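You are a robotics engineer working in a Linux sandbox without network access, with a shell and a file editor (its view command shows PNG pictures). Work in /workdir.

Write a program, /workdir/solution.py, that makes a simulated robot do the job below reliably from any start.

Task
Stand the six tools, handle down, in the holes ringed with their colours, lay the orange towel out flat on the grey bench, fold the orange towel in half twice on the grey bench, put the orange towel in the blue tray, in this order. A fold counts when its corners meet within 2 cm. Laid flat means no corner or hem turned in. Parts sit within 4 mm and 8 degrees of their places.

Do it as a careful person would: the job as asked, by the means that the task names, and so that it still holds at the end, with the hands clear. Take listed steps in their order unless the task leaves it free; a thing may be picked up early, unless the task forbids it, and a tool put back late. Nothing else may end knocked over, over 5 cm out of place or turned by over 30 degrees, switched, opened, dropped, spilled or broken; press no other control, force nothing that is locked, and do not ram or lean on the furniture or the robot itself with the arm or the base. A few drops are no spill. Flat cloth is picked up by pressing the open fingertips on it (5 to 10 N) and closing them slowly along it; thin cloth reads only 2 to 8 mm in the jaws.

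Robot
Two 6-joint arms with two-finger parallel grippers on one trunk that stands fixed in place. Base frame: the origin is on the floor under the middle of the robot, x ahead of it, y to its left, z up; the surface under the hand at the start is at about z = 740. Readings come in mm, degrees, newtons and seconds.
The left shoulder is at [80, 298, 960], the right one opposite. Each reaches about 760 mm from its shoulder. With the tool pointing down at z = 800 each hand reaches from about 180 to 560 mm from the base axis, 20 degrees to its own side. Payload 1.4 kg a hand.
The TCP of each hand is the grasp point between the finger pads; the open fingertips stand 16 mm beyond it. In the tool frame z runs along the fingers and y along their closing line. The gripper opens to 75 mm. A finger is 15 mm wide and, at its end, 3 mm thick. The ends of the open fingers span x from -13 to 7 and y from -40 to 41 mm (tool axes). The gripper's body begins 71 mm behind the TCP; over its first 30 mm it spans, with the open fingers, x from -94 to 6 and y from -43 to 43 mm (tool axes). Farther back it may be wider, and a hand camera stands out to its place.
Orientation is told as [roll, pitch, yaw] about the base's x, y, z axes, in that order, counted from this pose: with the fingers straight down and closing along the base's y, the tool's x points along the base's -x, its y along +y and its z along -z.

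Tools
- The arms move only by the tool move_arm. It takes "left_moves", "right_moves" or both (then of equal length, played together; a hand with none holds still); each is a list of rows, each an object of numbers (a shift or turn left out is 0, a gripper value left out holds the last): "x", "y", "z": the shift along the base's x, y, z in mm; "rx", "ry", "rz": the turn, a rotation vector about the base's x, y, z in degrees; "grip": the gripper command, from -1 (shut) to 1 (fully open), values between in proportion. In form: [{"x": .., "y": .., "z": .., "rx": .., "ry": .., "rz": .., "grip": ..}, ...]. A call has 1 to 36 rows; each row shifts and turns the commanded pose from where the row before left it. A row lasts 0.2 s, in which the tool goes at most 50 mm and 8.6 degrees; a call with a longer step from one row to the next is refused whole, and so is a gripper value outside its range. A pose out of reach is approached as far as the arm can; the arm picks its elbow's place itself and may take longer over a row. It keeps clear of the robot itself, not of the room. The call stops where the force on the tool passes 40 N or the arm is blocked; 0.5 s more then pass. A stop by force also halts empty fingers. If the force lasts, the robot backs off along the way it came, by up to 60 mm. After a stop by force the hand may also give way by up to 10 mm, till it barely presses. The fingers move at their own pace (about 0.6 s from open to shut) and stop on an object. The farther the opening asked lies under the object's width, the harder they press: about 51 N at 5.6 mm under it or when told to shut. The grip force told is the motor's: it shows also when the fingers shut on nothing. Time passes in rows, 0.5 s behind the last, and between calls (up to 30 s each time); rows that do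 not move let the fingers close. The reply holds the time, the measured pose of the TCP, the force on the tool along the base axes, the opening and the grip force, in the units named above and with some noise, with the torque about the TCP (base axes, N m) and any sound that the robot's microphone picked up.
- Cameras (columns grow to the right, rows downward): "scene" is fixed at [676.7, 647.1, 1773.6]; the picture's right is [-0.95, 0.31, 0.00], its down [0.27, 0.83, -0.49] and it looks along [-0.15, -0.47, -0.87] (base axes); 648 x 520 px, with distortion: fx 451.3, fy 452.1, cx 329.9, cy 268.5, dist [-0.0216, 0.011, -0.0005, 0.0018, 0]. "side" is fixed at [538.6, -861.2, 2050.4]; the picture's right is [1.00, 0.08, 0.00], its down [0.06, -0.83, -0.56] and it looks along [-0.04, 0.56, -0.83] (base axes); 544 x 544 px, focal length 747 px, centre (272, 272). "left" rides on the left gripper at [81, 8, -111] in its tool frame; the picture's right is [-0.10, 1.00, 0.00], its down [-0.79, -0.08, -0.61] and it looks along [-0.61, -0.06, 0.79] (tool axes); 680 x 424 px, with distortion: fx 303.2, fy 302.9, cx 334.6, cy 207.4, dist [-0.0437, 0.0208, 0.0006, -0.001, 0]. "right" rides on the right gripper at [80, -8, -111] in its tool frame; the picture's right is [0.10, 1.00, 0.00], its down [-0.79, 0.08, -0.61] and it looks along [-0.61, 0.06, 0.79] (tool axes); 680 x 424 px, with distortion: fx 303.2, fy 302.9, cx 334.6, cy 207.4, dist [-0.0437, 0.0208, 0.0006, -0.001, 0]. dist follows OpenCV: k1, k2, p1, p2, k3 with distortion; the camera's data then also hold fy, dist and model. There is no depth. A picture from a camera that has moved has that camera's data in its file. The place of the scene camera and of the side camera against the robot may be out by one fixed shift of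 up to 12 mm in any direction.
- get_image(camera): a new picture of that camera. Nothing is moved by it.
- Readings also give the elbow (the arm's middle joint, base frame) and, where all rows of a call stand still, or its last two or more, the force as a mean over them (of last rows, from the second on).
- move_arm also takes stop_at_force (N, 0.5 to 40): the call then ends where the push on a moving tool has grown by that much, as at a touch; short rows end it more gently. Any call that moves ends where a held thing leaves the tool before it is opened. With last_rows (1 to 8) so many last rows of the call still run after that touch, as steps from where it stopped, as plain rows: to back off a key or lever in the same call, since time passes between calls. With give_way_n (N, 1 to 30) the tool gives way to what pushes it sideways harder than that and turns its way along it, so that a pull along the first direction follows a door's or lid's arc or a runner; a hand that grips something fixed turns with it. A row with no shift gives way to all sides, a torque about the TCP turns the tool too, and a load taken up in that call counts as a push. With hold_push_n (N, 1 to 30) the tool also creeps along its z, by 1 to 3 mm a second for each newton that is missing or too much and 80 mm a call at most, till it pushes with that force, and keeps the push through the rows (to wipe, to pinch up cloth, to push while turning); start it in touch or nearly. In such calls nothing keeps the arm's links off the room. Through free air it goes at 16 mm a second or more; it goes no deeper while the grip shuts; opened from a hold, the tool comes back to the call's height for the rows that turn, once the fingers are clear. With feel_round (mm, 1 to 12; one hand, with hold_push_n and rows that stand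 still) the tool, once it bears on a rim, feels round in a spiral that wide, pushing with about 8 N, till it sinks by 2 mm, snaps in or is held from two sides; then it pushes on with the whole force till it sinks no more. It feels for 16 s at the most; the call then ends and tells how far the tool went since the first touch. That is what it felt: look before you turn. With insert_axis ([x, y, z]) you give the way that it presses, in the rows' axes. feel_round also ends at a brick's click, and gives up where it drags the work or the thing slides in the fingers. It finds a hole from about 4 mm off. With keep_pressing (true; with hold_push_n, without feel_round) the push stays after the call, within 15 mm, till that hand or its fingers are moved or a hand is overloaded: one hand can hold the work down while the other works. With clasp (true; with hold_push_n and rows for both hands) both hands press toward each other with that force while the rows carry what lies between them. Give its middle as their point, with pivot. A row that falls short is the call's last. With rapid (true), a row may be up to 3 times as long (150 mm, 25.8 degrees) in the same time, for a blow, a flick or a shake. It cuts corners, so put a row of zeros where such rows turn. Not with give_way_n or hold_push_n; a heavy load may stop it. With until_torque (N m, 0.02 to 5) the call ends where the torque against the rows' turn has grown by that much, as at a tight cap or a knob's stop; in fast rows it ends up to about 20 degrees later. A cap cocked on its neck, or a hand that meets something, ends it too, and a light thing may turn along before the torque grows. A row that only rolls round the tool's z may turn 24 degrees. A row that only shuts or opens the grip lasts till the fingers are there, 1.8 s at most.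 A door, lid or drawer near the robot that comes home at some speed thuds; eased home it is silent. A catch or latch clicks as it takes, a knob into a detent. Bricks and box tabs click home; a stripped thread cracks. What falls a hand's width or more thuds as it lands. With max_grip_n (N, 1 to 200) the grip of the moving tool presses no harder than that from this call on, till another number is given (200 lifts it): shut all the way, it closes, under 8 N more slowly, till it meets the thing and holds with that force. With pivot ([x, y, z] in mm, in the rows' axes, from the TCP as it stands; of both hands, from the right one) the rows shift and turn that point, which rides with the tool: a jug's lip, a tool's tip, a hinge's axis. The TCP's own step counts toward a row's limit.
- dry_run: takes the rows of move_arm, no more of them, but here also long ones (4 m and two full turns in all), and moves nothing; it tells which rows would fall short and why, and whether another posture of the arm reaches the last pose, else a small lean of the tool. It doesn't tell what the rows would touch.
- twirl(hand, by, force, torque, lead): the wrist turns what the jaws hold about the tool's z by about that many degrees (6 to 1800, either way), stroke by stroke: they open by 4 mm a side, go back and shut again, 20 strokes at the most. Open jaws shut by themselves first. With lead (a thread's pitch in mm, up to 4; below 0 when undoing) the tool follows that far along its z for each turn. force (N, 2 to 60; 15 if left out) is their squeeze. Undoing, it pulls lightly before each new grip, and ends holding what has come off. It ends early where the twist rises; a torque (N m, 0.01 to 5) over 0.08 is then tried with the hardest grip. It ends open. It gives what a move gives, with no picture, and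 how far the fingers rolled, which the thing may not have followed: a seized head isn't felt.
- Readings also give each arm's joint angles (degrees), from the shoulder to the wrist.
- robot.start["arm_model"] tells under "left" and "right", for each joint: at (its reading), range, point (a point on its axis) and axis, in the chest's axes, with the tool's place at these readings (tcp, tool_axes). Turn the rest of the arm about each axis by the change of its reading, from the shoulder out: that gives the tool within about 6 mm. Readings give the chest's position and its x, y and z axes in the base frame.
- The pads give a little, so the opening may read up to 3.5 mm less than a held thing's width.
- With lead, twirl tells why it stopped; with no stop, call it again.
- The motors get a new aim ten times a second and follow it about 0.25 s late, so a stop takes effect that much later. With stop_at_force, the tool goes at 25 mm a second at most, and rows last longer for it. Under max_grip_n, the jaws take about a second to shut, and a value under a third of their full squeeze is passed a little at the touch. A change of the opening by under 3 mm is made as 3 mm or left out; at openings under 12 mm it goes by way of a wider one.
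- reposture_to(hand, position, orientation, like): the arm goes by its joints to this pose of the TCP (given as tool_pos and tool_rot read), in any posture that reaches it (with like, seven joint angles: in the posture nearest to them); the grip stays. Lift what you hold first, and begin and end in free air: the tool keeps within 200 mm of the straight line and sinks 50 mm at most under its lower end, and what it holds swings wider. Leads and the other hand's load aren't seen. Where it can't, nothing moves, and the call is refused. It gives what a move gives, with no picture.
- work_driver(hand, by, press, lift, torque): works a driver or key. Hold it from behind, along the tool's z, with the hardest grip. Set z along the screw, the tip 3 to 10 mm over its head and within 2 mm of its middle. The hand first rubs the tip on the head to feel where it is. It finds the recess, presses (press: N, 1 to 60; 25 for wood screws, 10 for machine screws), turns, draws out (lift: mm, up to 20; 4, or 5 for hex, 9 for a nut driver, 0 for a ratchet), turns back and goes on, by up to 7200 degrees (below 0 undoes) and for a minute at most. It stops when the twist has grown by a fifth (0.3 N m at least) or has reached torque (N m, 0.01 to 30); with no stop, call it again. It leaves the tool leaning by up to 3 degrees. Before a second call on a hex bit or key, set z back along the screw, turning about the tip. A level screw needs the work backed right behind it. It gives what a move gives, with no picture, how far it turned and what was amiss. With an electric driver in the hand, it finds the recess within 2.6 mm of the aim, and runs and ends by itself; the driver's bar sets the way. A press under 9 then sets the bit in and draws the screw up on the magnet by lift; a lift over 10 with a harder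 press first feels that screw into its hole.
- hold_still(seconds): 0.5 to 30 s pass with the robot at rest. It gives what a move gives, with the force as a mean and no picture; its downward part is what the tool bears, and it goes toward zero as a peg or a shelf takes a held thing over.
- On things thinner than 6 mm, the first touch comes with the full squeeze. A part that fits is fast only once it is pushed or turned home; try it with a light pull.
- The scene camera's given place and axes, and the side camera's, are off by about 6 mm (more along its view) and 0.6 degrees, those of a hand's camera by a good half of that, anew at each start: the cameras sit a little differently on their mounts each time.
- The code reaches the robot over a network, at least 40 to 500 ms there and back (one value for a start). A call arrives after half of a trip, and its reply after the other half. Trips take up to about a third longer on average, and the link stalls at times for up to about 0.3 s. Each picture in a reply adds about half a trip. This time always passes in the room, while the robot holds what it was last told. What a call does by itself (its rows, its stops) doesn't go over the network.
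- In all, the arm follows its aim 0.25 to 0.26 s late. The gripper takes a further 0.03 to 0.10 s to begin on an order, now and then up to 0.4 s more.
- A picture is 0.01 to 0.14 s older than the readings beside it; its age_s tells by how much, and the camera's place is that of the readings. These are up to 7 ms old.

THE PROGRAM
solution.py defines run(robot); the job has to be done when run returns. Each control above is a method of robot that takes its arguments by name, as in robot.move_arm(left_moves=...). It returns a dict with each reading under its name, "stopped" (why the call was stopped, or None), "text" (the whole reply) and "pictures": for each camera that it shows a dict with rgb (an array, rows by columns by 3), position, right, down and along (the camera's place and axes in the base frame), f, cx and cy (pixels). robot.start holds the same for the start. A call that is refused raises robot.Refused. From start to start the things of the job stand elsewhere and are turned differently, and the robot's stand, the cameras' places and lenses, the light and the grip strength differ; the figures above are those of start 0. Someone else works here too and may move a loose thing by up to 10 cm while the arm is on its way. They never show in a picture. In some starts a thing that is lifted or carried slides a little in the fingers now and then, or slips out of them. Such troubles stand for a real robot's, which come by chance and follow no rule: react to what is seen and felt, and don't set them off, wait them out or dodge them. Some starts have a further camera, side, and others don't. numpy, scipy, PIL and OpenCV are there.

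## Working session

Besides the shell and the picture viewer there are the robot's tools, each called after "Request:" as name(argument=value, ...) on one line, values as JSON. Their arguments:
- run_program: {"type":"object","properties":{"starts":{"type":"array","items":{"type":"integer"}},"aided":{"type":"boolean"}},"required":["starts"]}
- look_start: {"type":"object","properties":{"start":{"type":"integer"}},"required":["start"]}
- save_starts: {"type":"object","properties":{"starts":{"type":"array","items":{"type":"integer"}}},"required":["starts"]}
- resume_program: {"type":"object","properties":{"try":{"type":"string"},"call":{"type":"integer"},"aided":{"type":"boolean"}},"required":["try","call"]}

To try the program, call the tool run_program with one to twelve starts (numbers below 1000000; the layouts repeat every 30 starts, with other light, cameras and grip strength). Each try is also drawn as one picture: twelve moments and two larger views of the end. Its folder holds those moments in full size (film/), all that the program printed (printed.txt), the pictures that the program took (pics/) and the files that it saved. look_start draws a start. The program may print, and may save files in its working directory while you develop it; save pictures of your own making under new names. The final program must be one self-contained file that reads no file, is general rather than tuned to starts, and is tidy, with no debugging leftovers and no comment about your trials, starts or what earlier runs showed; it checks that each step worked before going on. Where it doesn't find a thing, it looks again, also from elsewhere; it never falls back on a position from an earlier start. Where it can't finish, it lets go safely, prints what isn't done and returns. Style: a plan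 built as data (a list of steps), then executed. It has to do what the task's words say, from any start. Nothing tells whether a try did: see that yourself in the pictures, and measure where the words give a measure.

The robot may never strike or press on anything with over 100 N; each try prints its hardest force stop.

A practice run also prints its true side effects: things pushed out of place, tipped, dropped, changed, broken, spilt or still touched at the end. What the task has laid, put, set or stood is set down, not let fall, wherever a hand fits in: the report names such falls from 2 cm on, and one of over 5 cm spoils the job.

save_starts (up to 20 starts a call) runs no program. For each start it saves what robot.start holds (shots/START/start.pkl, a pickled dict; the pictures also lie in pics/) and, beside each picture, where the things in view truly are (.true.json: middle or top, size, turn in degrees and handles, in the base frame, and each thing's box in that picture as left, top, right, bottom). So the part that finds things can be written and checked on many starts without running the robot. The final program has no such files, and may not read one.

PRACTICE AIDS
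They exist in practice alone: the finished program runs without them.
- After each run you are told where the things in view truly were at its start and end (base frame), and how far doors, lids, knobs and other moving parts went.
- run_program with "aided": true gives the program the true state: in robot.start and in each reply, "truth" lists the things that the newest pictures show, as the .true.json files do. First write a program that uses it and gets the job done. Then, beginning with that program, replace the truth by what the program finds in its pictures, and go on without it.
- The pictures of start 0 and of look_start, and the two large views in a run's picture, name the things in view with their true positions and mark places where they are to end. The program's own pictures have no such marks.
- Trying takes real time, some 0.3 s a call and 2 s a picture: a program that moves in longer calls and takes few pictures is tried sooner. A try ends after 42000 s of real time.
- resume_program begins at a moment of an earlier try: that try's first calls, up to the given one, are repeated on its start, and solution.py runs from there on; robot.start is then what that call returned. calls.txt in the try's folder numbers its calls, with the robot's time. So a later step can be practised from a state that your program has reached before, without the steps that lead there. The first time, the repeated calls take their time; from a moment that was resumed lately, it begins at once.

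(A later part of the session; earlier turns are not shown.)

```bash
cd /workdir; cat dev/src/40_arms.py dev/src/65_reach.py; cat dev/pick.py dev/h2.py
```

```text
# ---------------------------------------------------------------- arms

FULL_OPENING = 75.0
BRISK = 240.0  # mm a second at which hanging cloth trails behind the hand
FINGERTIPS = np.array([[5.8, -39.0, 13.5], [5.8, 39.0, 13.5]])
# How far the command must lead each joint before it moves, upward and downward in angle.
FRICTION = np.array([[0.3, 1.5, 0.85, 1.3, 1.1, 0.85], [-0.3, -1.45, -1.35, -1.3, -1.1, -0.85]])
GEAR_PLAY = np.array([0.25, 0.0, 0.0, 0.0, 0.1, 0.1])
STIFFNESS = np.array([80.0, 80.0, 80.0, 10.0, 10.0, 10.0])  # N m for one radian
WRIST_LEAD = np.array([0.0, 0.0, 0.0, 0.6, 0.6, 0.6])  # rows by which the slow wrist is led
# Spread of an arm's errors: six joint offsets, the camera's shift and turn, the wrist's sag.
ARM_ERROR_SPREAD = np.array([1.0, 1.0, 1.2, 2.0, 2.0, 2.0, 3.5, 3.5, 3.5, 0.35, 0.35, 0.35, 0.4])

# Cuts through a finger: tool z, the x of its slanting edge, its thickness.
FINGER_CUTS = ((16, -7, 3), (-10, -29, 9), (-32, -49, 15), (-42, -65, 19), (-55, -95, 24), (-70, -97, 27))


def box_corners(low, high):
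    return np.array([[x, y, z] for x in (low[0], high[0]) for y in (low[1], high[1]) for z in (low[2], high[2])], float)


def gripper_parts(opening):
    """Convex parts of the hand, each by its corners in the tool's frame."""
    parts = [box_corners((-94, -43, -101), (6, 43, -71)), box_corners((-80, -35, -200), (-8, 35, -101)), box_corners((72, -20, -134), (96, 20, -109))]
    for side in (-1, 1):
        cuts = [[(x, side * (opening / 2 + y), z) for x in (7, edge) for y in (0, thickness)] for z, edge, thickness in FINGER_CUTS]
        parts += [np.array(a + b, float) for a, b in zip(cuts, cuts[1:])]
    return parts


@lru_cache(maxsize=None)
def gripper_points(opening, count=5):
    """Points all over the hand, in the tool's frame."""
    pairs = [(a, b) for part in gripper_parts(opening) for k, a in enumerate(part) for b in part[k + 1:]]
    return np.unique(np.round([a + s * (b - a) for a, b in pairs for s in np.linspace(0, 1, count)]), axis=0)


def body_of(side, pose, opening):
    """Centres and radii of balls that cover the hand and its arm."""
    q = inverse(side, *pose)
    (shoulder, elbow, pitch, wrist), _ = arm_chain(side, q)
    crook = elbow + rz(q[0]) @ ry(q[1] + q[2]) @ [-60, 0, 0]
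    motor = wrist + rz(q[0]) @ ry(q[1:4].sum()) @ [-66, 0, 0]
    links = [(shoulder + elbow) / 2, elbow, *np.linspace(crook, pitch, 5), wrist, motor]
    hand = pose[0] + gripper_points(5 * round(opening / 5), 3) @ pose[1].T
    return np.vstack([links, hand]), np.append([35, 45, 40, 36, 36, 38, 50, 42, 46], np.zeros(len(hand)))


class Arm:
    """One arm: what it reads, what it was told, and its calibration."""

    def __init__(self, name, start):
        self.name, self.side = name, SIDES[name]
        self.errors = np.zeros(len(ARM_ERROR_SPREAD))
        self.q, self.way = None, np.zeros(6)
        self.read(start)
        self.aim = self.q.copy()
        p, R = forward(self.side, self.q)
        C, axes = camera_pose(start['pictures'][name])
        self.given_mount = R.T @ (C - p), R.T @ axes

    def read(self, reply):
        R = Rotation.from_euler('xyz', reply[self.name + '_tool_rot'], degrees=True).as_matrix() @ hand_axes(0)
        self.note(inverse(self.side, np.array(reply[self.name + '_tool_pos']), R))
        self.width = reply[self.name + '_gripper_width']
        self.force = np.array(reply.get(self.name + '_mean force', reply[self.name + '_ft_force']))

    def read_picture(self, picture):
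        C, axes = camera_pose(picture)
        R = axes @ self.given_mount[1].T
        self.note(inverse(self.side, C - R @ self.given_mount[0], R))

    def note(self, q):
        if self.q is not None:
            self.way = np.clip(self.way + (q - self.q) / np.maximum(GEAR_PLAY, 0.2), -1, 1)
        self.q = q

    def true_joints(self, q, way=0.0, errors=None):
        errors = self.errors if errors is None else errors
        reach = UPPER_ARM * np.sin(np.radians(q[1])) + FOREARM * np.sin(np.radians(q[1] + q[2] - ELBOW_BEND))
        sag = np.array([0, 0.0013 * (reach - 300), 0, (0.9 + errors[12]) * np.sin(np.radians(q[1:4].sum())), 0, 0])
        return q + errors[:6] + sag - GEAR_PLAY * way

    def joints_for(self, pose):
        q = inverse(self.side, *pose)
        return 2 * q - self.true_joints(q)

    def slack(self, pose):
        q = self.joints_for(pose)
        return slack(q) if q[2] > ELBOW_BEND + 3 else q[2] - 24 - length(forward(self.side, self.true_joints(q))[0] - pose[0]) / 3

    @property
    def pose(self):
        return forward(self.side, self.true_joints(self.q, self.way))

    def mount(self, errors=None):
        return nudged(self.given_mount, (self.errors if errors is None else errors)[6:12])

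    def camera(self, pose=None, errors=None):
        (p, R), (C, axes) = pose or self.pose, self.mount(errors)
        return p + R @ C, R @ axes

    def tool_for(self, camera):
        C, axes = self.mount()
        R = camera[1] @ axes.T
        return camera[0] - R @ C, R

    def hide_gripper(self, view):
        """Marks the fingers and the gripper's body as not to be read in this hand's picture."""
        half = self.width / 2
        parts = [[(x, y, z) for x, z in ((9, -69), (-90, -69), (9, -90)) for y in (-60, 60)]]
        for s in (-1, 1):
            parts.append([(x, s * (half + y), z) for x, z, thick in ((8, 17, 4), (-5, 17, 4), (8, -8, 7), (-22, -8, 7)) for y in (-0.5, thick)])
            parts.append([(x, s * (half + y), z) for x, z, thick in ((8, -8, 7), (-22, -8, 7), (9, -50, 19), (9, -70, 21), (-72, -70, 21))
                          for y in (-0.5, thick)])
        for part in parts:
            hull = cv2.convexHull(np.round(view.project(part, self.mount())).astype(np.int32))
            cv2.fillConvexPoly(view.free, hull, 0)
        view.free = cv2.erode(view.free, np.ones((3, 3)))

    def lean_for(self, q, force):
        """How far the command must lie beyond the joints for the tool to push with this force."""
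        return np.degrees(np.degrees(jacobian(self.side, q)[:3].T @ force / 1000) / STIFFNESS)

    def aims(self, track):
        """Commands, one for each row, that take the joints along a track in spite of their friction."""
        where, lead, out = self.q.copy(), np.clip(self.aim - self.q, FRICTION[1], FRICTION[0]), []
        for k, q in enumerate(track):
            step = q - where
            moves = abs(step) > 0.12
            lead = np.where(moves, np.where(step > 0, FRICTION[0], FRICTION[1]), lead)
            where = np.where(moves, q, where)
            out.append(where + lead + WRIST_LEAD * (track[min(k + 1, len(track) - 1)] - q))
        return out


def pose_between(a, b, share):
    return a[0] + share * (b[0] - a[0]), turn(share * turn_of(b[1] @ a[1].T)) @ a[1]


class Rig:
    """Both arms and all cameras."""

    def __init__(self, robot):
        self.robot = robot
        self.arms = {name: Arm(name, robot.start) for name in SIDES}
        self.left, self.right = self.arms['left'], self.arms['right']
        self.fixed = {name: camera_pose(p) for name, p in robot.start['pictures'].items() if name not in SIDES}
        self.stopped = None

    def other(self, arm):
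        return self.right if arm is self.left else self.left

    def look(self, name):
        picture = self.robot.get_image(camera=name)['pictures'][name]
        if name in self.fixed:
            return View(name, picture, self.fixed[name])
        arm = self.arms[name]
        arm.read_picture(picture)
        view = View(name, picture, arm.camera())
        view.joints = arm.q, arm.way
        arm.hide_gripper(view)
        return view

    def play(self, aims, grips=None, rest=0, **options):
        """Sends joint commands, a list for each arm, as rows; grips lists an opening (mm) or None for each of them."""
        grips = grips or {}
        rows = {arm: [] for arm in aims}
        last = {arm: forward(arm.side, arm.aim) for arm in aims}
        for k in range(len(next(iter(aims.values())))):
            poses = {arm: forward(arm.side, aims[arm][k]) for arm in aims}
            steps = {arm: np.append(poses[arm][0] - last[arm][0], turn_of(poses[arm][1] @ last[arm][1].T)) for arm in aims}
            parts = 1 + int(max(max(length(s[:3]) / 49, length(s[3:]) / 8.5) for s in steps.values()) / (3 if options.get('rapid') else 1))
            for arm in aims:
                row = dict(zip(('x', 'y', 'z', 'rx', 'ry', 'rz'), (steps[arm] / parts).tolist()))
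                if arm in grips and grips[arm][k] is not None:
                    row['grip'] = float(np.clip(2 * grips[arm][k] / FULL_OPENING - 1, -1, 1))
                rows[arm] += [row] * parts
            last = poses
        count = len(next(iter(rows.values()))) + rest
        for first in range(0, count, 36):
            reply = self.robot.move_arm(**{arm.name + '_moves': (rows[arm] + [{}] * rest)[first:first + 36] for arm in aims}, **options)
            self.take(reply)
            if self.stopped:
                break
        for arm in aims:
            arm.aim = arm.q.copy() if self.stopped else aims[arm][-1]
        return not self.stopped

    def take(self, reply):
        self.stopped = reply['stopped'] or next((key for key in reply if 'out of reach' in key and reply[key]), None)
        for arm in self.arms.values():
            arm.read(reply)

    def tracks(self, paths, speed, straight=True, brisk=False):
        """Joint tracks, row by row, through the waypoints of each arm; all arms pass their waypoints together.

        A brisk track keeps its speed through the waypoints; otherwise a row ends at each."""
        poses = {arm: [arm.pose, *path] for arm, path in paths.items()}
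        joints = {arm: np.array([arm.joints_for(pose) for pose in poses[arm]]) for arm in paths}
        pace = 12.0 if brisk else 6.5
        rows = 1e-6 + np.max([[max(length(b[0] - a[0]) / (0.2 * speed), length(turn_of(b[1] @ a[1].T)) / pace, abs(step).max() / (pace + 0.5))
                               for a, b, step in zip(poses[arm], poses[arm][1:], np.diff(joints[arm], axis=0))] for arm in paths], axis=0)
        marks = np.cumsum([0, *(rows if brisk else np.ceil(rows))])
        places = np.interp(np.linspace(0, marks[-1], int(np.ceil(marks[-1])) + 1)[1:], marks, np.arange(len(marks)))
        legs = [(k, place - k) for place in places for k in [min(int(place), len(rows) - 1)]]
        return {arm: [arm.joints_for(pose_between(poses[arm][k], poses[arm][k + 1], s)) if straight else q[k] + s * (q[k + 1] - q[k]) for k, s in legs]
                for arm, q in joints.items()}

    def move(self, paths, speed=160.0, straight=True, openings=None, rest=1, push=None):
        """Moves the arms through their waypoints, setting the openings at the outset and pushing as told all along."""
        aims, options = {}, {'rapid': True} if speed >= BRISK else {}
        for arm, track in self.tracks(paths, speed, straight, speed >= BRISK).items():
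            track = [np.clip(q, [-170, -80, 20, -86, -86, -116], [170, 115, 172, 86, 86, 116]) for q in track]
            aims[arm] = [a + (0 if push is None else arm.lean_for(q, push)) for a, q in zip(arm.aims(track), track)]
        grips = {arm: [opening] * len(aims[arm]) for arm, opening in (openings or {}).items()}
        return self.play(aims, grips, rest, **options)

    def grip(self, arms, openings, rest=0, **options):
        """Takes the fingers through a list of openings, one for each row, with the arms at rest."""
        return self.play({arm: [arm.aim] * len(openings) for arm in arms}, {arm: openings for arm in arms}, rest, **options)

    def settle(self, goals, tolerance=1.5, point=np.zeros(3), weights=(1, 1, 1), tries=5, swing=True):
        """Works the joints free of their friction until a point of each tool is at its goal; tells the largest miss."""
        for attempt in range(tries + 1):
            aims, worst = {}, 0.0
            for arm, goal in goals.items():
                p, R = arm.pose
                miss = np.append((goal[0] + goal[1] @ point - p - R @ point) * weights, turn_of(goal[1] @ R.T))
                worst = max(worst, length(miss[:3]))
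                if length(miss[:3]) < tolerance and length(miss[3:]) < 1.5 + tolerance / 2:
                    continue
                J = jacobian(arm.side, arm.q)
                J[:3] = (J[:3] + np.radians(np.cross(J[3:].T, R @ point)).T) * np.array(weights)[:, None]
                free, scale = np.array([swing] + [True] * 5), np.array([1, 1, 1, 0.6, 0.6, 0.6])
                for _ in range(2):
                    A = J * scale[:, None] * free
                    step = np.linalg.solve(A.T @ A + np.diag([0.6, 0.6, 0.6, 0.05, 0.05, 0.02]), A.T @ (miss * scale))
                    free = abs(step) > [0.12, 0.15, 0.15, 0.05, 0.05, 0.3]
                lead = arm.aim - arm.q
                needed = np.where(step > 0, FRICTION[0], FRICTION[1]) * 0.9
                needed = np.where(lead / needed > 0.75, lead, needed)
                aims[arm] = [arm.q + np.where(free, step + needed, 0.6 * lead)]
            if not aims or attempt == tries:
                break
            self.play(aims, rest=2)
        return worst


# ---------------------------------------------------------------- choosing poses and ways that are clear

ROOM_WANTED, SLACK_WANTED = 9.0, 7.0


def tips_at(point, R):
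    """The pose in which the ends of the fingers are at this point, with their lowest corner at its height."""
    return point - 16 * R[:, 2] + 7 * abs(R[2, 0]) * UP, R


def tips_of(pose):
    return pose[0] - tips_at(np.zeros(3), pose[1])[0]


def yaw_of(R):
    """The heading that the hand has once it is set upright."""
    return wrap(heading((swing_onto(R[:, 2], -UP) @ R)[:, 1]) - 90)


def cheapest(scene, arm, options, opening, other, lifts=(0,), but=None):
    """The cost and pose of the best of the options (cost, pose); want of reach or room, at each of the lifts, adds to the cost."""
    best = (np.inf, None)
    for cost, pose in sorted(options, key=lambda option: option[0]):
        if cost >= best[0]:
            break
        cost += 10 * max(SLACK_WANTED - min(arm.slack(raised(pose, lift)) for lift in lifts), 0) ** 1.5 + 6 * max(abs(arm.joints_for(pose)[4]) - 55, 0)
        if cost < best[0]:
            cost += 6 * max(ROOM_WANTED - min(scene.room(arm, raised(pose, lift), opening, other, but) for lift in lifts), 0) ** 1.5
            best = min(best, (cost, pose), key=lambda b: b[0])
    return best


def free_pose(scene, arm, point, R, opening, other=None, last=None):
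    """The pose with the fingertips at the point that is turned least from R, and from the last one, yet in reach and clear."""
    out, options = heading(point - arm_base(arm.side)), []
    for lean in range(-16, 90, 8):
        for roll in (0, -15, 15, -30, 30):
            tilt = turn(roll * along(out)) @ turn(-lean * along(out + 90))
            for swerve in range(-90, 91, 15):
                axes = tilt @ rz(swerve) @ R
                change = 0 if last is None else np.degrees(np.arccos(np.clip((np.trace(axes @ last.T) - 1) / 2, -1, 1)))
                options.append((abs(swerve) + 0.5 * abs(lean) + 0.8 * abs(roll) + 0.3 * change, tips_at(point, axes)))
    cost, pose = cheapest(scene, arm, options, opening, other)
    if cost > 400:
        raise Failure('the %s hand has no room or reach there' % arm.name)
    return pose


def travel(scene, goals, openings=None, rest=3):
    """Takes hands to their goals by a way that is high and wide enough to be clear."""
    rig = scene.rig
    widths = {arm: max(arm.width, (openings or {}).get(arm, 0)) for arm in goals}
    best = (-np.inf, None)
    for height, apart in ((70, 0), (70, 50), (130, 0), (130, 60), (200, 0), (200, 100), (270, 0), (270, 140)):
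        paths = {}
        for arm, goal in goals.items():
            other = rig.other(arm)
            paths[arm] = []
            for pose, beside in ((arm.pose, other.pose), (goal, goals.get(other, other.pose))):
                tips = tips_of(pose)
                away = apart * along(heading(tips - tips_of(beside))) * (length(tips - tips_of(beside)) < 350)
                paths[arm].append(free_pose(scene, arm, at_height(tips + away, max(tips[2], BENCH + height)), pose[1], widths[arm]))
            paths[arm].append(goal)
        poses = {arm: [forward(arm.side, arm.true_joints(q)) for q in track] for arm, track in rig.tracks(paths, 160, straight=False).items()}
        rooms = [min(scene.room(arm, poses[arm][k], widths[arm], poses[rig.other(arm)][k] if len(goals) > 1 else rig.other(arm).pose) for arm in goals)
                 for k in range(len(next(iter(poses.values()))))]
        spare = min(rooms) - min(rooms[0], rooms[-1], 2 * ROOM_WANTED)
        best = max(best, (spare, paths), key=lambda b: b[0])
        if spare > -3:
            break
    LOG('   travel', height, apart, best[0], min(rooms))
    rig.move(best[1], straight=False, openings=openings, rest=rest)


def carry(scene, ways, speed=130.0, rest=1):
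    """Takes the fingertips straight through points, each with the axes that the hand should have there."""
    rig = scene.rig
    last = {arm: arm.pose for arm in rig.arms.values()}
    ways = {arm: [(tips_of(arm.pose), arm.pose[1])] + way for arm, way in ways.items()}
    paths = {arm: [] for arm in ways}
    for k in range(1, len(next(iter(ways.values())))):
        steps = 1 + int(max(max(length(way[k][0] - way[k - 1][0]) / 110, length(turn_of(way[k][1] @ way[k - 1][1].T)) / 40) for way in ways.values()))
        for share in np.arange(1, steps + 1) / steps:
            before = dict(last)
            for checked in (False, True) if len(ways) > 1 else (True,):
                for arm, way in ways.items():
                    other = last[rig.other(arm)] if checked else None
                    last[arm] = free_pose(scene, arm, *pose_between(way[k - 1], way[k], share), arm.width, other, before[arm][1])
            for arm in ways:
                paths[arm].append(last[arm])
    LOG('   carry', {arm.name[0]: ' '.join('%d/%d/%d/%d' % (yaw_of(p[1]), np.degrees(np.arccos(np.clip(-p[1][2, 2], -1, 1))), arm.slack(p), scene.room(arm, p, arm.width, paths[rig.other(arm)][k] if len(paths) > 1 else None)) for k, p in enumerate(path)) for arm, path in paths.items()})
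    return rig.move(paths, speed, rest=rest)
exec(open('/workdir/dev/env.py').read())
# usage: pick.py run tag[:k] camera cols scale [starts...]   one view per start
import glob
run,tag,cam,cols,scale=sys.argv[1:6]
k=0
if ':' in tag: tag,k=tag.split(':'); k=int(k)
dirs=sorted(glob.glob(f'/workdir/runs/{run}_start*'),key=lambda d:int(d.split('start')[-1]))
if len(sys.argv)>6: dirs=[f'/workdir/runs/{run}_start{s}' for s in sys.argv[6:]]
ims=[]
for d in dirs:
    fs=sorted(glob.glob(d+f'/d*_{tag}.pkl'))
    if not fs or k>=len(fs): continue
    vs=[v for v in load(fs[k]) if v.name in cam.split(',') or cam=='any']
    for v in vs:
        im=v.rgb[...,::-1].copy()
        if os.environ.get('TINT'):
            im[v.free==0]=(im[v.free==0]*0.6+[50,0,50]).astype(np.uint8)
            cv2.drawContours(im,cv2.findContours(v.towel.astype(np.uint8),cv2.RETR_LIST,1)[0],-1,(0,255,0),1)
        if v.name in SIDES: im=cv2.rotate(im,cv2.ROTATE_180)
        elif os.environ.get('CROP'):
            c=v.project(np.array([[450,-50,760.]]))[0].astype(int); r=int(os.environ['CROP'])
            im=cv2.resize(im[max(c[1]-r,0):c[1]+r,max(c[0]-r,0):c[0]+r],(420,420),interpolation=cv2.INTER_CUBIC)
        im=np.ascontiguousarray(im)
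        cv2.putText(im,d.split('start')[-1],(5,28),0,1,(0,255,255),2)
        ims.append(im)
mont(ims,'/workdir/dev/m.png',int(cols),float(scale))
exec(open('/workdir/dev/env.py').read())
import glob
# usage: h2.py run start:tag:k:cam ...  (crop around the towel)
ims=[]
for a in sys.argv[3:]:
    s,tag,k,cam=a.split(':')
    f=sorted(glob.glob(f'/workdir/runs/{sys.argv[1]}_start{s}/d*_{tag}.pkl'))[int(k)]
    for v in load(f):
        if v.name in cam.split(',') or cam=='any':
            ys,xs=np.nonzero(largest_patch(grown(v.towel,12)))
            if not len(ys): continue
            cy,cx=(ys.min()+ys.max())//2,(xs.min()+xs.max())//2; r=max(np.ptp(ys),np.ptp(xs))//2+8
            im=cv2.copyMakeBorder(v.rgb[...,::-1].copy(),r,r,r,r,0)[cy:cy+2*r,cx:cx+2*r]
            im=cv2.resize(im,(400,400),interpolation=cv2.INTER_CUBIC)
            if v.name in SIDES: im=cv2.rotate(im,cv2.ROTATE_180)
            im=np.ascontiguousarray(im); cv2.putText(im,f'{s} {tag}{k} {v.name}',(5,22),0,.7,(0,255,255),2); ims.append(im)
mont(ims,'/workdir/dev/m.png',int(sys.argv[2]),1)
```

```bash
cd /workdir; for s in 1 2 3 4; do echo "=== $s"; grep -v "carry\|travel\|survey\|anchor\|  low\|   tray" runs/050_start$s/log.txt | awk '/checkpoint surveyed/{p=1} p' | cut -c1-230 | head -48; done
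```

```text
=== 1
=== 2
=== 3
=== 4
```

```bash
cd /workdir; for s in 1 2 3 4; do echo "=== $s"; grep -v "carry\|travel\|anchor\|  low\|   tray" runs/050_start$s/log.txt | awk '/checkpoint surveyed/{p=1} p' | cut -c1-200 | head -40; done
```

```text
=== 1
  56.3 #29 checkpoint surveyed
  56.3 #29 {'until': 300, 'diag': [0, 2, 1], 'away': [0, 1], 'toward': [0, 1, 2], 'hemshift': 18}
  56.3 #29 STEP 
  56.3 #29 STEP lay the towel flat
  61.4 #34 workplace [262.  -83.3] 94.65 -233.19
  73.2 #40   wall 2.4 [  0. 117.  29.] [ 495.2 -398.3  740. ] [-1.9 -0.5  2.6]
  82.7 #48 workplace [262.  -83.3] 94.65 -277.53
  82.7 #48   tips [(-28, 'r', [624, -130], 0.12), (55, 'r', [644, -58], 0.2), (93, 'r', [414, -20], 0.35), (113, 'r', [470, -130], 0.46)]
  90.4 #50   tip right [ 624. -130.  740.] 127.13 0.12 seen [ 616. -132.  740.] 120.78 0.13 | [[435,19,743],[503,-89,745],[628,-125,747],[494,34,764]] 0.3
 100.8 #56   shut [-1.7 -4.3 -2.5] [4.2 1.1 3.8] 3.1 | [[434,19,743],[503,-89,745],[614,-107,749],[499,34,763]] 0.3
 116.8 #64   trail [ 289.5 -254.9  948.3] [574.  -2. 740.] -136.07 0.8 380.6 | [[584,12,743],[377,-165,743],[299,-253,945],[326,-230,743]] 0.41
 121.6 #66   tip left [574.  -2. 740.] -136.07 0.8 seen [576.   6. 740.] -131.98 0.07 | [[584,12,743],[377,-165,743],[299,-254,945],[326,-230,743]] 0.41
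 129.5 #70   shut [1.2 0.4 1.9] [ 4.1 -2.7  4.2] 3.1 | [[567,-7,743],[377,-155,743],[299,-254,945],[326,-230,743]] 0.41
 136.2 #72   diagonal 3.1 2.7 | [[594,94,1022],[565,-4,786],[604,-296,1037],[624,-186,779]] 0.32
 139.5 #74   DIAG 0 [262.  -83.3] | [[280,95,782],[408,-3,743],[285,-299,781],[515,-187,748]] 0.49
 146.7 #75   diagonal 2.7 2.7 | [[667,97,1005],[667,-4,773],[674,-295,1025],[749,-189,772]] 0.3
 152.3 #77   DIAG 2 [262.  -83.3] | [[284,93,782],[429,-9,743],[292,-299,785],[524,-187,747]] 0.5
 158.2 #78   diagonal 2.7 2.7 | [[482,96,1038],[484,3,812],[495,-298,1045],[550,-184,790]] 0.28
 161.6 #80   DIAG 1 [262.  -83.3] | [[281,93,782],[437,0,743],[290,-300,784],[518,-189,748]] 0.48
 175.2 #89   tip right [442. -60. 740.] -151.35 0.8 seen [420.   4. 740.] -149.51 0.8 | [[284,90,783],[437,0,743],[265,-300,775],[519,-189,748]] 0.48
 178.6 #91   tip right [420.   4. 740.] -149.51 0.8 seen [420.   0. 740.] -158.91 0.8 | [[284,90,783],[437,0,743],[265,-300,775],[519,-189,748]] 0.48
 188.3 #96   shut [ 0.6 -0.6  2.1] [3.5 1.4 4.3] 6.5 | [[284,90,783],[409,-12,743],[269,-294,780],[521,-184,748]] 0.47
 199.3 #99   edge 2.7 6.1 | [[307,-20,1152],[307,-191,1147],[234,-222,838],[368,-151,1005]] 0.17
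 205.4 #102   AWAY 0 [262.  -83.3] | [[594,-20,781],[599,-189,775],[403,-190,745],[668,-220,748]] 0.29
 212.9 #103   edge 2.7 6.1 | [[537,-18,1150],[537,-187,1146],[454,-195,834],[587,-156,994]] 0.16
 219.1 #106   AWAY 1 [262.  -83.3] | [[593,-21,777],[602,-188,785],[467,-160,747],[656,-244,745]] 0.23
 227.1 #113 workplace [262.  -83.3] 94.65 -276.41
 227.1 #113 TROUBLE no hem lies clean | [[618,2,743],[608,-210,787],[465,-159,747],[654,-245,750]] 0.24
 231.1 #118 NOT DONE lay the towel flat open 0.24 top 814.0 pairs [212. 222. 250. 152.  58. 208.] by height [[0, 0, 743], [-153, -161, 747], [36, -247, 750], [-10, -212, 787]] tray ([513.0, -394.0, 75
 231.1 #118 STEP lay the towel flat
 234.8 #123 workplace [262.  -83.3] 94.65 -276.18
 234.8 #123   tips [(2, 'r', [460, -168], 0.18), (6, 'r', [570, 0], 0.14), (40, 'l', [612, -8], 0.14), (42, 'r', [612, -8], 0.14)]
 244.3 #125   tip right [ 460. -168.  740.] 11.56 0.18 seen [ 456. -164.  740.] 9.52 0.1 | [[618,2,743],[608,-210,787],[465,-159,747],[654,-245,750]] 0.24
 251.1 #128   shut [-1.7 -0.4 -0.8] [-4.  -1.3  3.6] 2.4 | [[618,1,743],[605,-213,788],[490,-154,746],[654,-243,751]] 0.24
 257.8 #130   REPLY {'right hand out of reach, approached as far as the arm can': 'row 23 (row 23: the arm would meet the other arm; short by 7.0 mm and 4.0 degrees)'}
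 257.8 #130 TROUBLE the arms were stopped: right hand out of reach, approached as far as the arm can | [[666,-32,743],[494,-55,793],[549,-17,1179],[502,29,917]] 0.15
 273.2 #138 NOT DONE lay the towel flat open 0.3 top 798.0 pairs [241. 204. 165.  75. 144.  70.] by height [[0, 0, 743], [-241, 14, 743], [-140, -88, 743], [-198, -48, 776]] tray ([513.0, -394.0, 755.
 273.2 #138 STEP lay the towel flat
 276.8 #143 workplace [262.  -83.3] 94.65 -276.43
 276.8 #143   tips [(-22, 'r', [594, -122], 0.14), (27, 'r', [524, -114], 0.26), (54, 'r', [616, -86], 0.28), (66, 'r', [448, -48], 0.35)]
=== 2
  54.3 #29 checkpoint surveyed
  54.3 #29 {'until': 300, 'diag': [0, 1, 2], 'away': [0, 1], 'toward': [1, 2, 0], 'hemshift': 18}
  54.3 #29 STEP 
  54.3 #29 STEP lay the towel flat
  59.2 #34 workplace [245.  -33.1] 144.87 -274.18
  59.2 #34   tips [(37, 'r', [636, -166], 0.27), (63, 'r', [424, -62], 0.31), (86, 'r', [656, -94], 0.26), (118, 'r', [502, -208], 0.51)]
  65.8 #36   tip right [ 636. -166.  740.] 126.16 0.27 seen [ 630. -158.  740.] 129.97 0.14 | [[435,-31,743],[503,-139,745],[628,-175,747],[494,-16,764]] 0.3
  73.6 #40   shut [-3.6 -4.8 -8.2] [6.4 0.4 2.8] 3.5 | [[434,-31,743],[503,-139,745],[615,-150,752],[499,-16,764]] 0.31
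  87.6 #47   trail [ 265.9 -203.2  946.4] [482. -16. 740.] -147.97 0.8 285.91 | [[490,-21,743],[344,-187,743],[244,-218,952],[371,-140,780]] 0.31
 105.8 #57   tip right [488.  -4. 740.] -152.93 0.8 seen [498.   6. 740.] -153.14 0.11 | [[495,-5,743],[359,-172,743],[259,-184,781],[381,-127,778]] 0.34
 116.1 #63   shut [ 0.7 -2.7 -6.3] [6.1 3.  2.5] 4.3 | [[475,-16,744],[363,-174,743],[260,-174,780],[394,-134,767]] 0.33
 134.8 #71   trail [ 264.8 -203.2  945.3] [516. -56. 740.] -143.52 0.8 291.19 | [[255,-208,950],[303,-220,743],[527,-60,743],[326,-1,746]] 0.38
 152.3 #81   tip right [518. -58. 740.] -146.31 0.8 seen [530. -50. 740.] -153.35 0.12 | [[177,-188,747],[304,-222,743],[527,-60,743],[325,-2,746]] 0.44
 158.6 #84   shut [-1.  -1.5 -5.8] [5.  2.6 2.5] 3.9 | [[191,-182,747],[318,-216,743],[505,-75,743],[336,4,747]] 0.43
 177.7 #92   trail [ 269.9 -199.8  946.6] [458. -66. 740.] -142.72 0.8 230.86 | [[478,-89,743],[426,-64,749],[259,-204,953],[215,-193,743]] 0.27
 195.6 #102   tip right [454. -62. 740.] -141.42 0.8 seen [464. -58. 740.] -135.06 0.8 | [[478,-89,743],[426,-65,750],[267,-179,796],[213,-199,743]] 0.3
 205.4 #108   shut [1.8 3.8 2.1] [3.2 2.7 4.1] 4.3 | [[488,-85,743],[424,-58,749],[269,-181,794],[221,-196,743]] 0.3
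 233.3 #117   trail [ 267.  -201.8  947.5] [482. -42. 740.] -138.79 0.8 267.9 | [[197,-222,745],[261,-230,927],[398,-11,769],[487,-40,747]] 0.33
 246.3 #125 TROUBLE the towel does not hang out | [[207,-222,758],[282,-201,783],[398,-11,769],[487,-40,747]] 0.36
 249.7 #130 NOT DONE lay the towel flat open 0.36 top 800.0 pairs [ 78. 285. 334. 223. 261.  94.] by height [[0, 0, 747], [-280, -182, 758], [-89, 29, 769], [-205, -161, 783]] tray ([507.0, -406.0, 75
 249.7 #130 STEP lay the towel flat
 253.2 #135 workplace [245.  -33.1] 144.87 -274.03
 253.2 #135   tips [(-59, 'r', [488, -38], 0.1), (-23, 'r', [256, -258], 0.18), (7, 'l', [488, -38], 0.1), (8, 'r', [342, -230], 0.19)]
 260.6 #137   tip right [488. -38. 740.] -138.77 0.1 seen [488. -30. 740.] -134.91 0.1 | [[207,-222,758],[282,-201,783],[398,-11,769],[487,-40,747]] 0.36
 269.5 #142   shut [-0.9  3.  -5. ] [4.1 3.3 2.7] 4.7 | [[207,-222,757],[282,-201,783],[397,-9,769],[470,-55,742]] 0.36
 297.3 #151   trail [ 265.4 -202.4  946.1] [546.   0. 740.] -151.59 0.8 345.96 | [[334,-80,743],[559,-6,746],[272,-247,744],[253,-205,950]] 0.56
 302.0 #153   tip left [546.   0. 740.] -151.59 0.8 seen [558.  -2. 740.] -160.54 0.06 | [[334,-80,743],[559,-6,746],[272,-247,744],[253,-206,949]] 0.56
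 312.5 #159   shut [0.6 0.5 2.9] [ 5.2 -2.5  5.4] 3.9 | [[342,-77,743],[535,-15,745],[280,-246,743],[253,-206,949]] 0.56
 319.4 #161   diagonal 3.9 3.9 | [[584,38,802],[575,129,1032],[561,-166,825],[565,-267,1048]] 0.36
 322.6 #163   DIAG 0 [245.  -33.1] | [[419,48,743],[258,140,783],[392,-171,743],[249,-257,792]] 0.53
 328.5 #164   diagonal 3.9 3.9 | [[487,50,819],[463,135,1038],[465,-160,818],[452,-266,1043]] 0.37
 331.7 #166   DIAG 1 [245.  -33.1] | [[419,47,743],[257,137,784],[383,-163,743],[248,-260,789]] 0.52
 338.9 #167   diagonal 3.9 3.9 | [[661,41,779],[643,131,1013],[638,-161,805],[633,-269,1022]] 0.35
 344.2 #169   DIAG 2 [245.  -33.1] | [[419,48,743],[263,133,786],[367,-161,743],[255,-256,790]] 0.51
 358.3 #178   tip right [412.  56. 740.] -158.51 0.8 seen [416.  46. 740.] -166.98 0.8 | [[420,48,743],[263,132,786],[367,-161,743],[284,-176,764]] 0.49
 366.0 #182   shut [ 1.5 -1.  -3. ] [3.7 1.3 2.9] 4.7 | [[431,54,743],[270,127,784],[372,-155,743],[291,-167,763]] 0.49
 377.2 #185   edge 3.9 4.3 | [[278,52,899],[284,24,1155],[300,-139,992],[192,-142,831]] 0.16
 382.8 #188   AWAY 0 [245.  -33.1] | [[532,54,743],[565,15,775],[599,-139,743],[385,-147,743]] 0.32
 390.9 #189   edge 3.9 4.3 | [[498,36,888],[511,16,1152],[541,-150,990],[440,-134,829]] 0.15
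 397.1 #192   AWAY 1 [245.  -33.1] | [[505,49,743],[569,20,781],[594,-117,743],[452,-125,744]] 0.25
=== 3
  62.6 #29 checkpoint surveyed
  62.6 #29 {'until': 300, 'diag': [2, 1, 0], 'away': [0, 1], 'toward': [0, 1, 2], 'hemshift': 18}
  62.6 #29 STEP 
  62.6 #29 STEP lay the towel flat
  67.7 #34 workplace [245.  -56.2] 121.76 -247.61
  67.7 #34   tips [(20, 'r', [578, -174], 0.25), (77, 'r', [442, 54], 0.31), (77, 'r', [596, -106], 0.32), (81, 'r', [362, -66], 0.35)]
  75.8 #36   tip right [ 578. -174.  740.] 128.23 0.25 seen [ 568. -176.  740.] 121.99 0.17 | [[385,-31,743],[453,-139,745],[578,-175,747],[444,-16,764]] 0.3
  86.0 #41   shut [-0.6 -5.1 -3. ] [3.5 0.3 2.5] 3.6 | [[384,-31,743],[453,-139,745],[565,-158,753],[449,-17,763]] 0.3
 101.2 #48   trail [ 269.4 -225.8  950.8] [576. -16. 740.] -152.29 0.8 371.45 | [[565,-59,743],[430,-122,743],[276,-227,960],[305,-250,747]] 0.38
 107.4 #50   tip left [576. -16. 740.] -152.29 0.8 seen [586. -30. 740.] -163.77 0.1 | [[565,-59,743],[430,-122,743],[275,-228,959],[305,-250,747]] 0.38
 118.1 #55   shut [ 9.2 -1.9 10.1] [ 5.1 -1.8  5.7] 7.6 | [[585,-56,742],[437,-120,743],[275,-228,959],[306,-247,747]] 0.36
 125.8 #57   diagonal 5.6 3.0 | [[670,116,987],[629,58,825],[642,-275,1028],[675,-163,779]] 0.31
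 131.5 #59   DIAG 2 [245.  -56.2] | [[284,128,763],[373,57,743],[273,-274,800],[502,-137,746]] 0.52
 137.7 #60   diagonal 5.6 3.0 | [[489,124,1014],[466,69,869],[469,-277,1055],[529,-151,806]] 0.3
 141.1 #62   DIAG 1 [245.  -56.2] | [[279,131,758],[382,72,743],[272,-276,802],[489,-130,746]] 0.52
 148.3 #63   diagonal 5.6 3.0 | [[602,121,1006],[596,65,851],[579,-278,1050],[645,-156,803]] 0.28
 151.5 #65   DIAG 0 [245.  -56.2] | [[281,135,757],[381,75,743],[271,-274,797],[492,-131,746]] 0.54
 166.6 #74   tip right [464. -98. 740.] -164.92 0.8 seen [ 486. -124.  740.] 175.86 0.2 | [[281,134,757],[381,75,743],[254,-293,743],[493,-130,747]] 0.56
 177.3 #79   shut [ 1.2 -2.3 -1.1] [4.7 2.3 3.3] 5.0 | [[287,133,765],[384,69,743],[265,-297,743],[470,-130,747]] 0.58
 188.7 #82   edge 5.2 4.8 | [[312,25,1134],[352,93,975],[286,-243,885],[282,-204,1153]] 0.24
 193.9 #85   AWAY 0 [245.  -56.2] | [[602,41,753],[581,95,743],[483,-238,743],[578,-193,787]] 0.51
 201.5 #86   edge 5.2 4.8 | [[549,23,1140],[572,116,972],[534,-251,893],[514,-196,1160]] 0.2
 207.2 #89   AWAY 1 [245.  -56.2] | [[602,42,751],[574,20,742],[557,-246,743],[577,-192,786]] 0.42
 215.7 #96 workplace [245.  -56.2] 121.76 -249.35
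 215.7 #96   hem [482.  56. 740.] [ 490. -248.  740.] 304.11 [60.3 35.7] 0.29 0.31 67.32 60740.0
 224.5 #98   tip left [482.  56. 740.] -28.21 0.29 seen [390. 142. 740.] -9.53 0.8 | [[620,68,744],[566,19,743],[557,-246,743],[554,-185,779]] 0.44
 224.5 #98 TROUBLE the left hand cannot get at the towel | [[620,68,744],[566,19,743],[557,-246,743],[554,-185,779]] 0.44
 232.2 #103 NOT DONE lay the towel flat open 0.44 top 810.0 pairs [ 73. 320. 261. 265. 204.  61.] by height [[0, 0, 743], [-9, -265, 743], [54, 49, 744], [-12, -204, 779]] tray ([564.0, -375.0, 755.0]
 232.2 #103 STEP lay the towel flat
 237.1 #108 workplace [245.  -56.2] 121.76 -248.93
 237.1 #108   tips [(62, 'l', [644, 174], 0.23), (69, 'r', [492, -248], 0.28), (95, 'r', [646, -134], 0.38), (103, 'r', [618, -248], 0.32)]
 248.6 #110   tip left [644. 174. 740.] -108.29 0.23 seen [626. 110. 740.] -70.42 0.8 | [[620,68,744],[566,19,743],[557,-246,743],[554,-185,779]] 0.44
 251.8 #112   tip left [626. 110. 740.] -70.42 0.8 seen [590. 148. 740.] -55.23 0.8 | [[620,68,744],[566,19,743],[557,-246,743],[554,-185,779]] 0.44
 255.3 #114   tip left [590. 148. 740.] -55.23 0.8 seen [566. 130. 740.] -52.64 0.8 | [[620,68,744],[566,19,743],[557,-246,743],[554,-185,779]] 0.44
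 269.7 #120   shut [1.9 0.3 6.4] [-6.3  2.7  5.6] 7.2 | [[646,97,748],[579,36,743],[554,-240,743],[553,-178,777]] 0.45
 284.5 #127   trail [267.1 111.6 948. ] [414. -14. 740.] 131.73 0.8 193.33 | [[335,118,861],[271,163,854],[365,-4,743],[382,-70,761]] 0.3
 304.2 #137   tip right [378. -64. 740.] 130.62 0.8 seen [380. -68. 740.] 125.39 0.23 | [[355,87,757],[272,139,774],[365,-4,743],[382,-70,761]] 0.33
 314.7 #142   shut [ 1.6 -4.2 -1.3] [-0.8 -1.8  4. ] 4.8 | [[362,70,761],[280,128,772],[371,-14,743],[362,-64,759]] 0.32
 331.8 #150   trail [ 271.9 -222.3  953.5] [530. -66. 740.] -153.62 0.8 301.76 | [[401,0,747],[532,-75,744],[357,-292,750],[262,-208,967]] 0.36
 337.9 #152   tip left [530. -66. 740.] -153.62 0.8 seen [536. -68. 740.] -155.34 0.14 | [[401,0,747],[532,-75,744],[357,-292,750],[262,-208,967]] 0.36
=== 4
  62.7 #29 checkpoint surveyed
  62.7 #29 {'until': 300, 'diag': [1, 2, 0], 'away': [1, 0], 'toward': [1, 2, 0], 'hemshift': 18}
  62.7 #29 STEP 
  62.7 #29 STEP lay the towel flat
  67.7 #34 workplace [262.    4.7] 225.42 -190.3
  67.7 #34   tips [(-24, 'r', [622, -68], 0.11), (81, 'r', [640, 4], 0.24), (112, 'r', [412, 38], 0.4), (113, 'r', [468, -72], 0.45)]
  75.4 #36   tip right [622. -68. 740.] 128.4 0.11 seen [616. -68. 740.] 125.11 0.14 | [[435,69,743],[503,-39,745],[628,-75,747],[494,84,764]] 0.3
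  86.9 #42   shut [ 3.  -2.7 -1.1] [3.6 1.  2.9] 3.1 | [[434,69,743],[503,-39,745],[618,-55,748],[499,83,763]] 0.31
 103.6 #50   trail [ 286.7 -163.6  951.2] [532.  70. 740.] -138.57 0.8 338.72 | [[572,38,743],[384,-56,743],[297,-170,950],[429,-96,747]] 0.33
 109.4 #52   tip left [532.  70. 740.] -138.57 0.8 seen [530.  70. 740.] -137.88 0.8 | [[572,38,743],[384,-56,743],[297,-170,950],[429,-96,747]] 0.33
 120.7 #58   shut [3.  2.9 2.4] [ 4.6 -1.8  4.5] 4.3 | [[555,54,743],[394,-50,743],[297,-171,950],[432,-101,747]] 0.31
 127.7 #60   diagonal 4.1 2.7 | [[517,186,1029],[482,108,849],[494,-223,1045],[557,-97,796]] 0.31
 131.0 #62   DIAG 1 [262.    4.7] | [[310,187,769],[415,102,743],[293,-219,785],[509,-89,744]] 0.6
 138.6 #63   diagonal 4.1 2.7 | [[695,185,1013],[685,103,814],[672,-224,1022],[771,-96,789]] 0.33
 144.1 #65   DIAG 2 [262.    4.7] | [[313,189,770],[420,104,743],[296,-217,787],[518,-90,744]] 0.59
 151.4 #66   diagonal 4.1 2.7 | [[627,186,1026],[617,106,833],[604,-223,1039],[694,-98,799]] 0.34
 154.5 #68   DIAG 0 [262.    4.7] | [[310,189,767],[419,107,743],[293,-220,785],[505,-89,744]] 0.57
 170.3 #77   tip right [432.  16. 740.] -146.1 0.8 seen [400. 128. 740.] -128.71 0.8 | [[312,188,768],[419,107,743],[273,-236,778],[505,-89,744]] 0.58
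 170.3 #77 TROUBLE the right hand cannot get at the towel | [[312,188,768],[419,107,743],[273,-236,778],[505,-89,744]] 0.58
 181.3 #85 NOT DONE lay the towel flat open 0.59 top 784.0 pairs [105. 415. 312. 373. 214. 275.] by height [[0, 0, 743], [86, -196, 744], [-81, 67, 752], [-146, -343, 778]] tray ([431.0, -328.0, 755.0
 181.3 #85 STEP lay the towel flat
 185.8 #90 workplace [262.    5.7] 225.42 -189.34
 185.8 #90   tips [(-86, 'r', [492, -86], 0.06), (-12, 'l', [492, -86], 0.06), (5, 'l', [292, 224], 0.11), (9, 'r', [332, 170], 0.27)]
 195.6 #92   tip right [492. -86. 740.] 167.3 0.06 seen [494. -86. 740.] 165.48 0.06 | [[338,174,752],[419,107,743],[273,-236,778],[505,-89,744]] 0.59
 202.9 #95   shut [ 0.8 -3.5  0.3] [4.1 2.2 4. ] 3.8 | [[345,204,743],[424,100,743],[276,-229,785],[482,-86,744]] 0.61
 220.8 #103   trail [ 291.4 -161.4  952.1] [556.  12. 740.] -144.45 0.8 316.33 | [[389,-71,743],[548,-10,743],[254,-96,747],[300,-167,955]] 0.32
 226.8 #105   tip left [556.  12. 740.] -144.45 0.8 seen [572.   2. 740.] -165.85 0.16 | [[389,-71,743],[548,-10,743],[254,-96,747],[300,-167,955]] 0.32
 237.3 #110   shut [4.7 2.6 6.2] [ 5.8 -1.6  5.3] 7.2 | [[394,-71,743],[558,-15,742],[255,-96,747],[299,-168,954]] 0.32
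 245.1 #112   diagonal 6.8 3.4 | [[527,91,856],[463,190,1022],[443,-95,814],[492,-223,1048]] 0.3
 248.6 #114   DIAG 1 [262.    5.7] | [[476,106,743],[256,194,784],[367,-99,743],[291,-221,788]] 0.49
 256.2 #115   diagonal 6.8 3.4 | [[724,90,844],[639,183,983],[635,-102,784],[669,-226,1021]] 0.25
 261.7 #117   DIAG 2 [262.    5.7] | [[460,100,743],[264,195,784],[391,-96,743],[295,-217,793]] 0.47
 269.0 #118   diagonal 6.8 3.4 | [[651,89,855],[573,184,1003],[554,-104,809],[601,-225,1042]] 0.27
 271.9 #120   DIAG 0 [262.    5.7] | [[478,108,743],[267,199,782],[375,-97,743],[293,-218,793]] 0.48
 282.8 #127 TROUBLE the right hand cannot get at the towel | [[478,108,743],[267,199,782],[375,-97,743],[335,-211,751]] 0.49
 294.3 #135 NOT DONE lay the towel flat open 0.51 top 784.0 pairs [232. 228. 348. 332. 435. 121.] by height [[0, 0, 743], [98, -317, 743], [202, -114, 744], [58, -431, 751]] tray ([431.0, -328.0, 755.
 294.3 #135 STEP lay the towel flat
 298.8 #140 workplace [262.   5.] 225.42 -189.95
 298.8 #140   tips [(-63, 'r', [466, 104], 0.07), (-18, 'r', [338, -174], 0.23), (-14, 'l', [466, 104], 0.07), (66, 'r', [256, -234], 0.16)]
 308.0 #142   tip right [466. 104. 740.] -169.15 0.07 seen [466. 112. 740.] -164.24 0.13 | [[479,106,744],[277,220,743],[375,-97,743],[335,-211,751]] 0.51
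```

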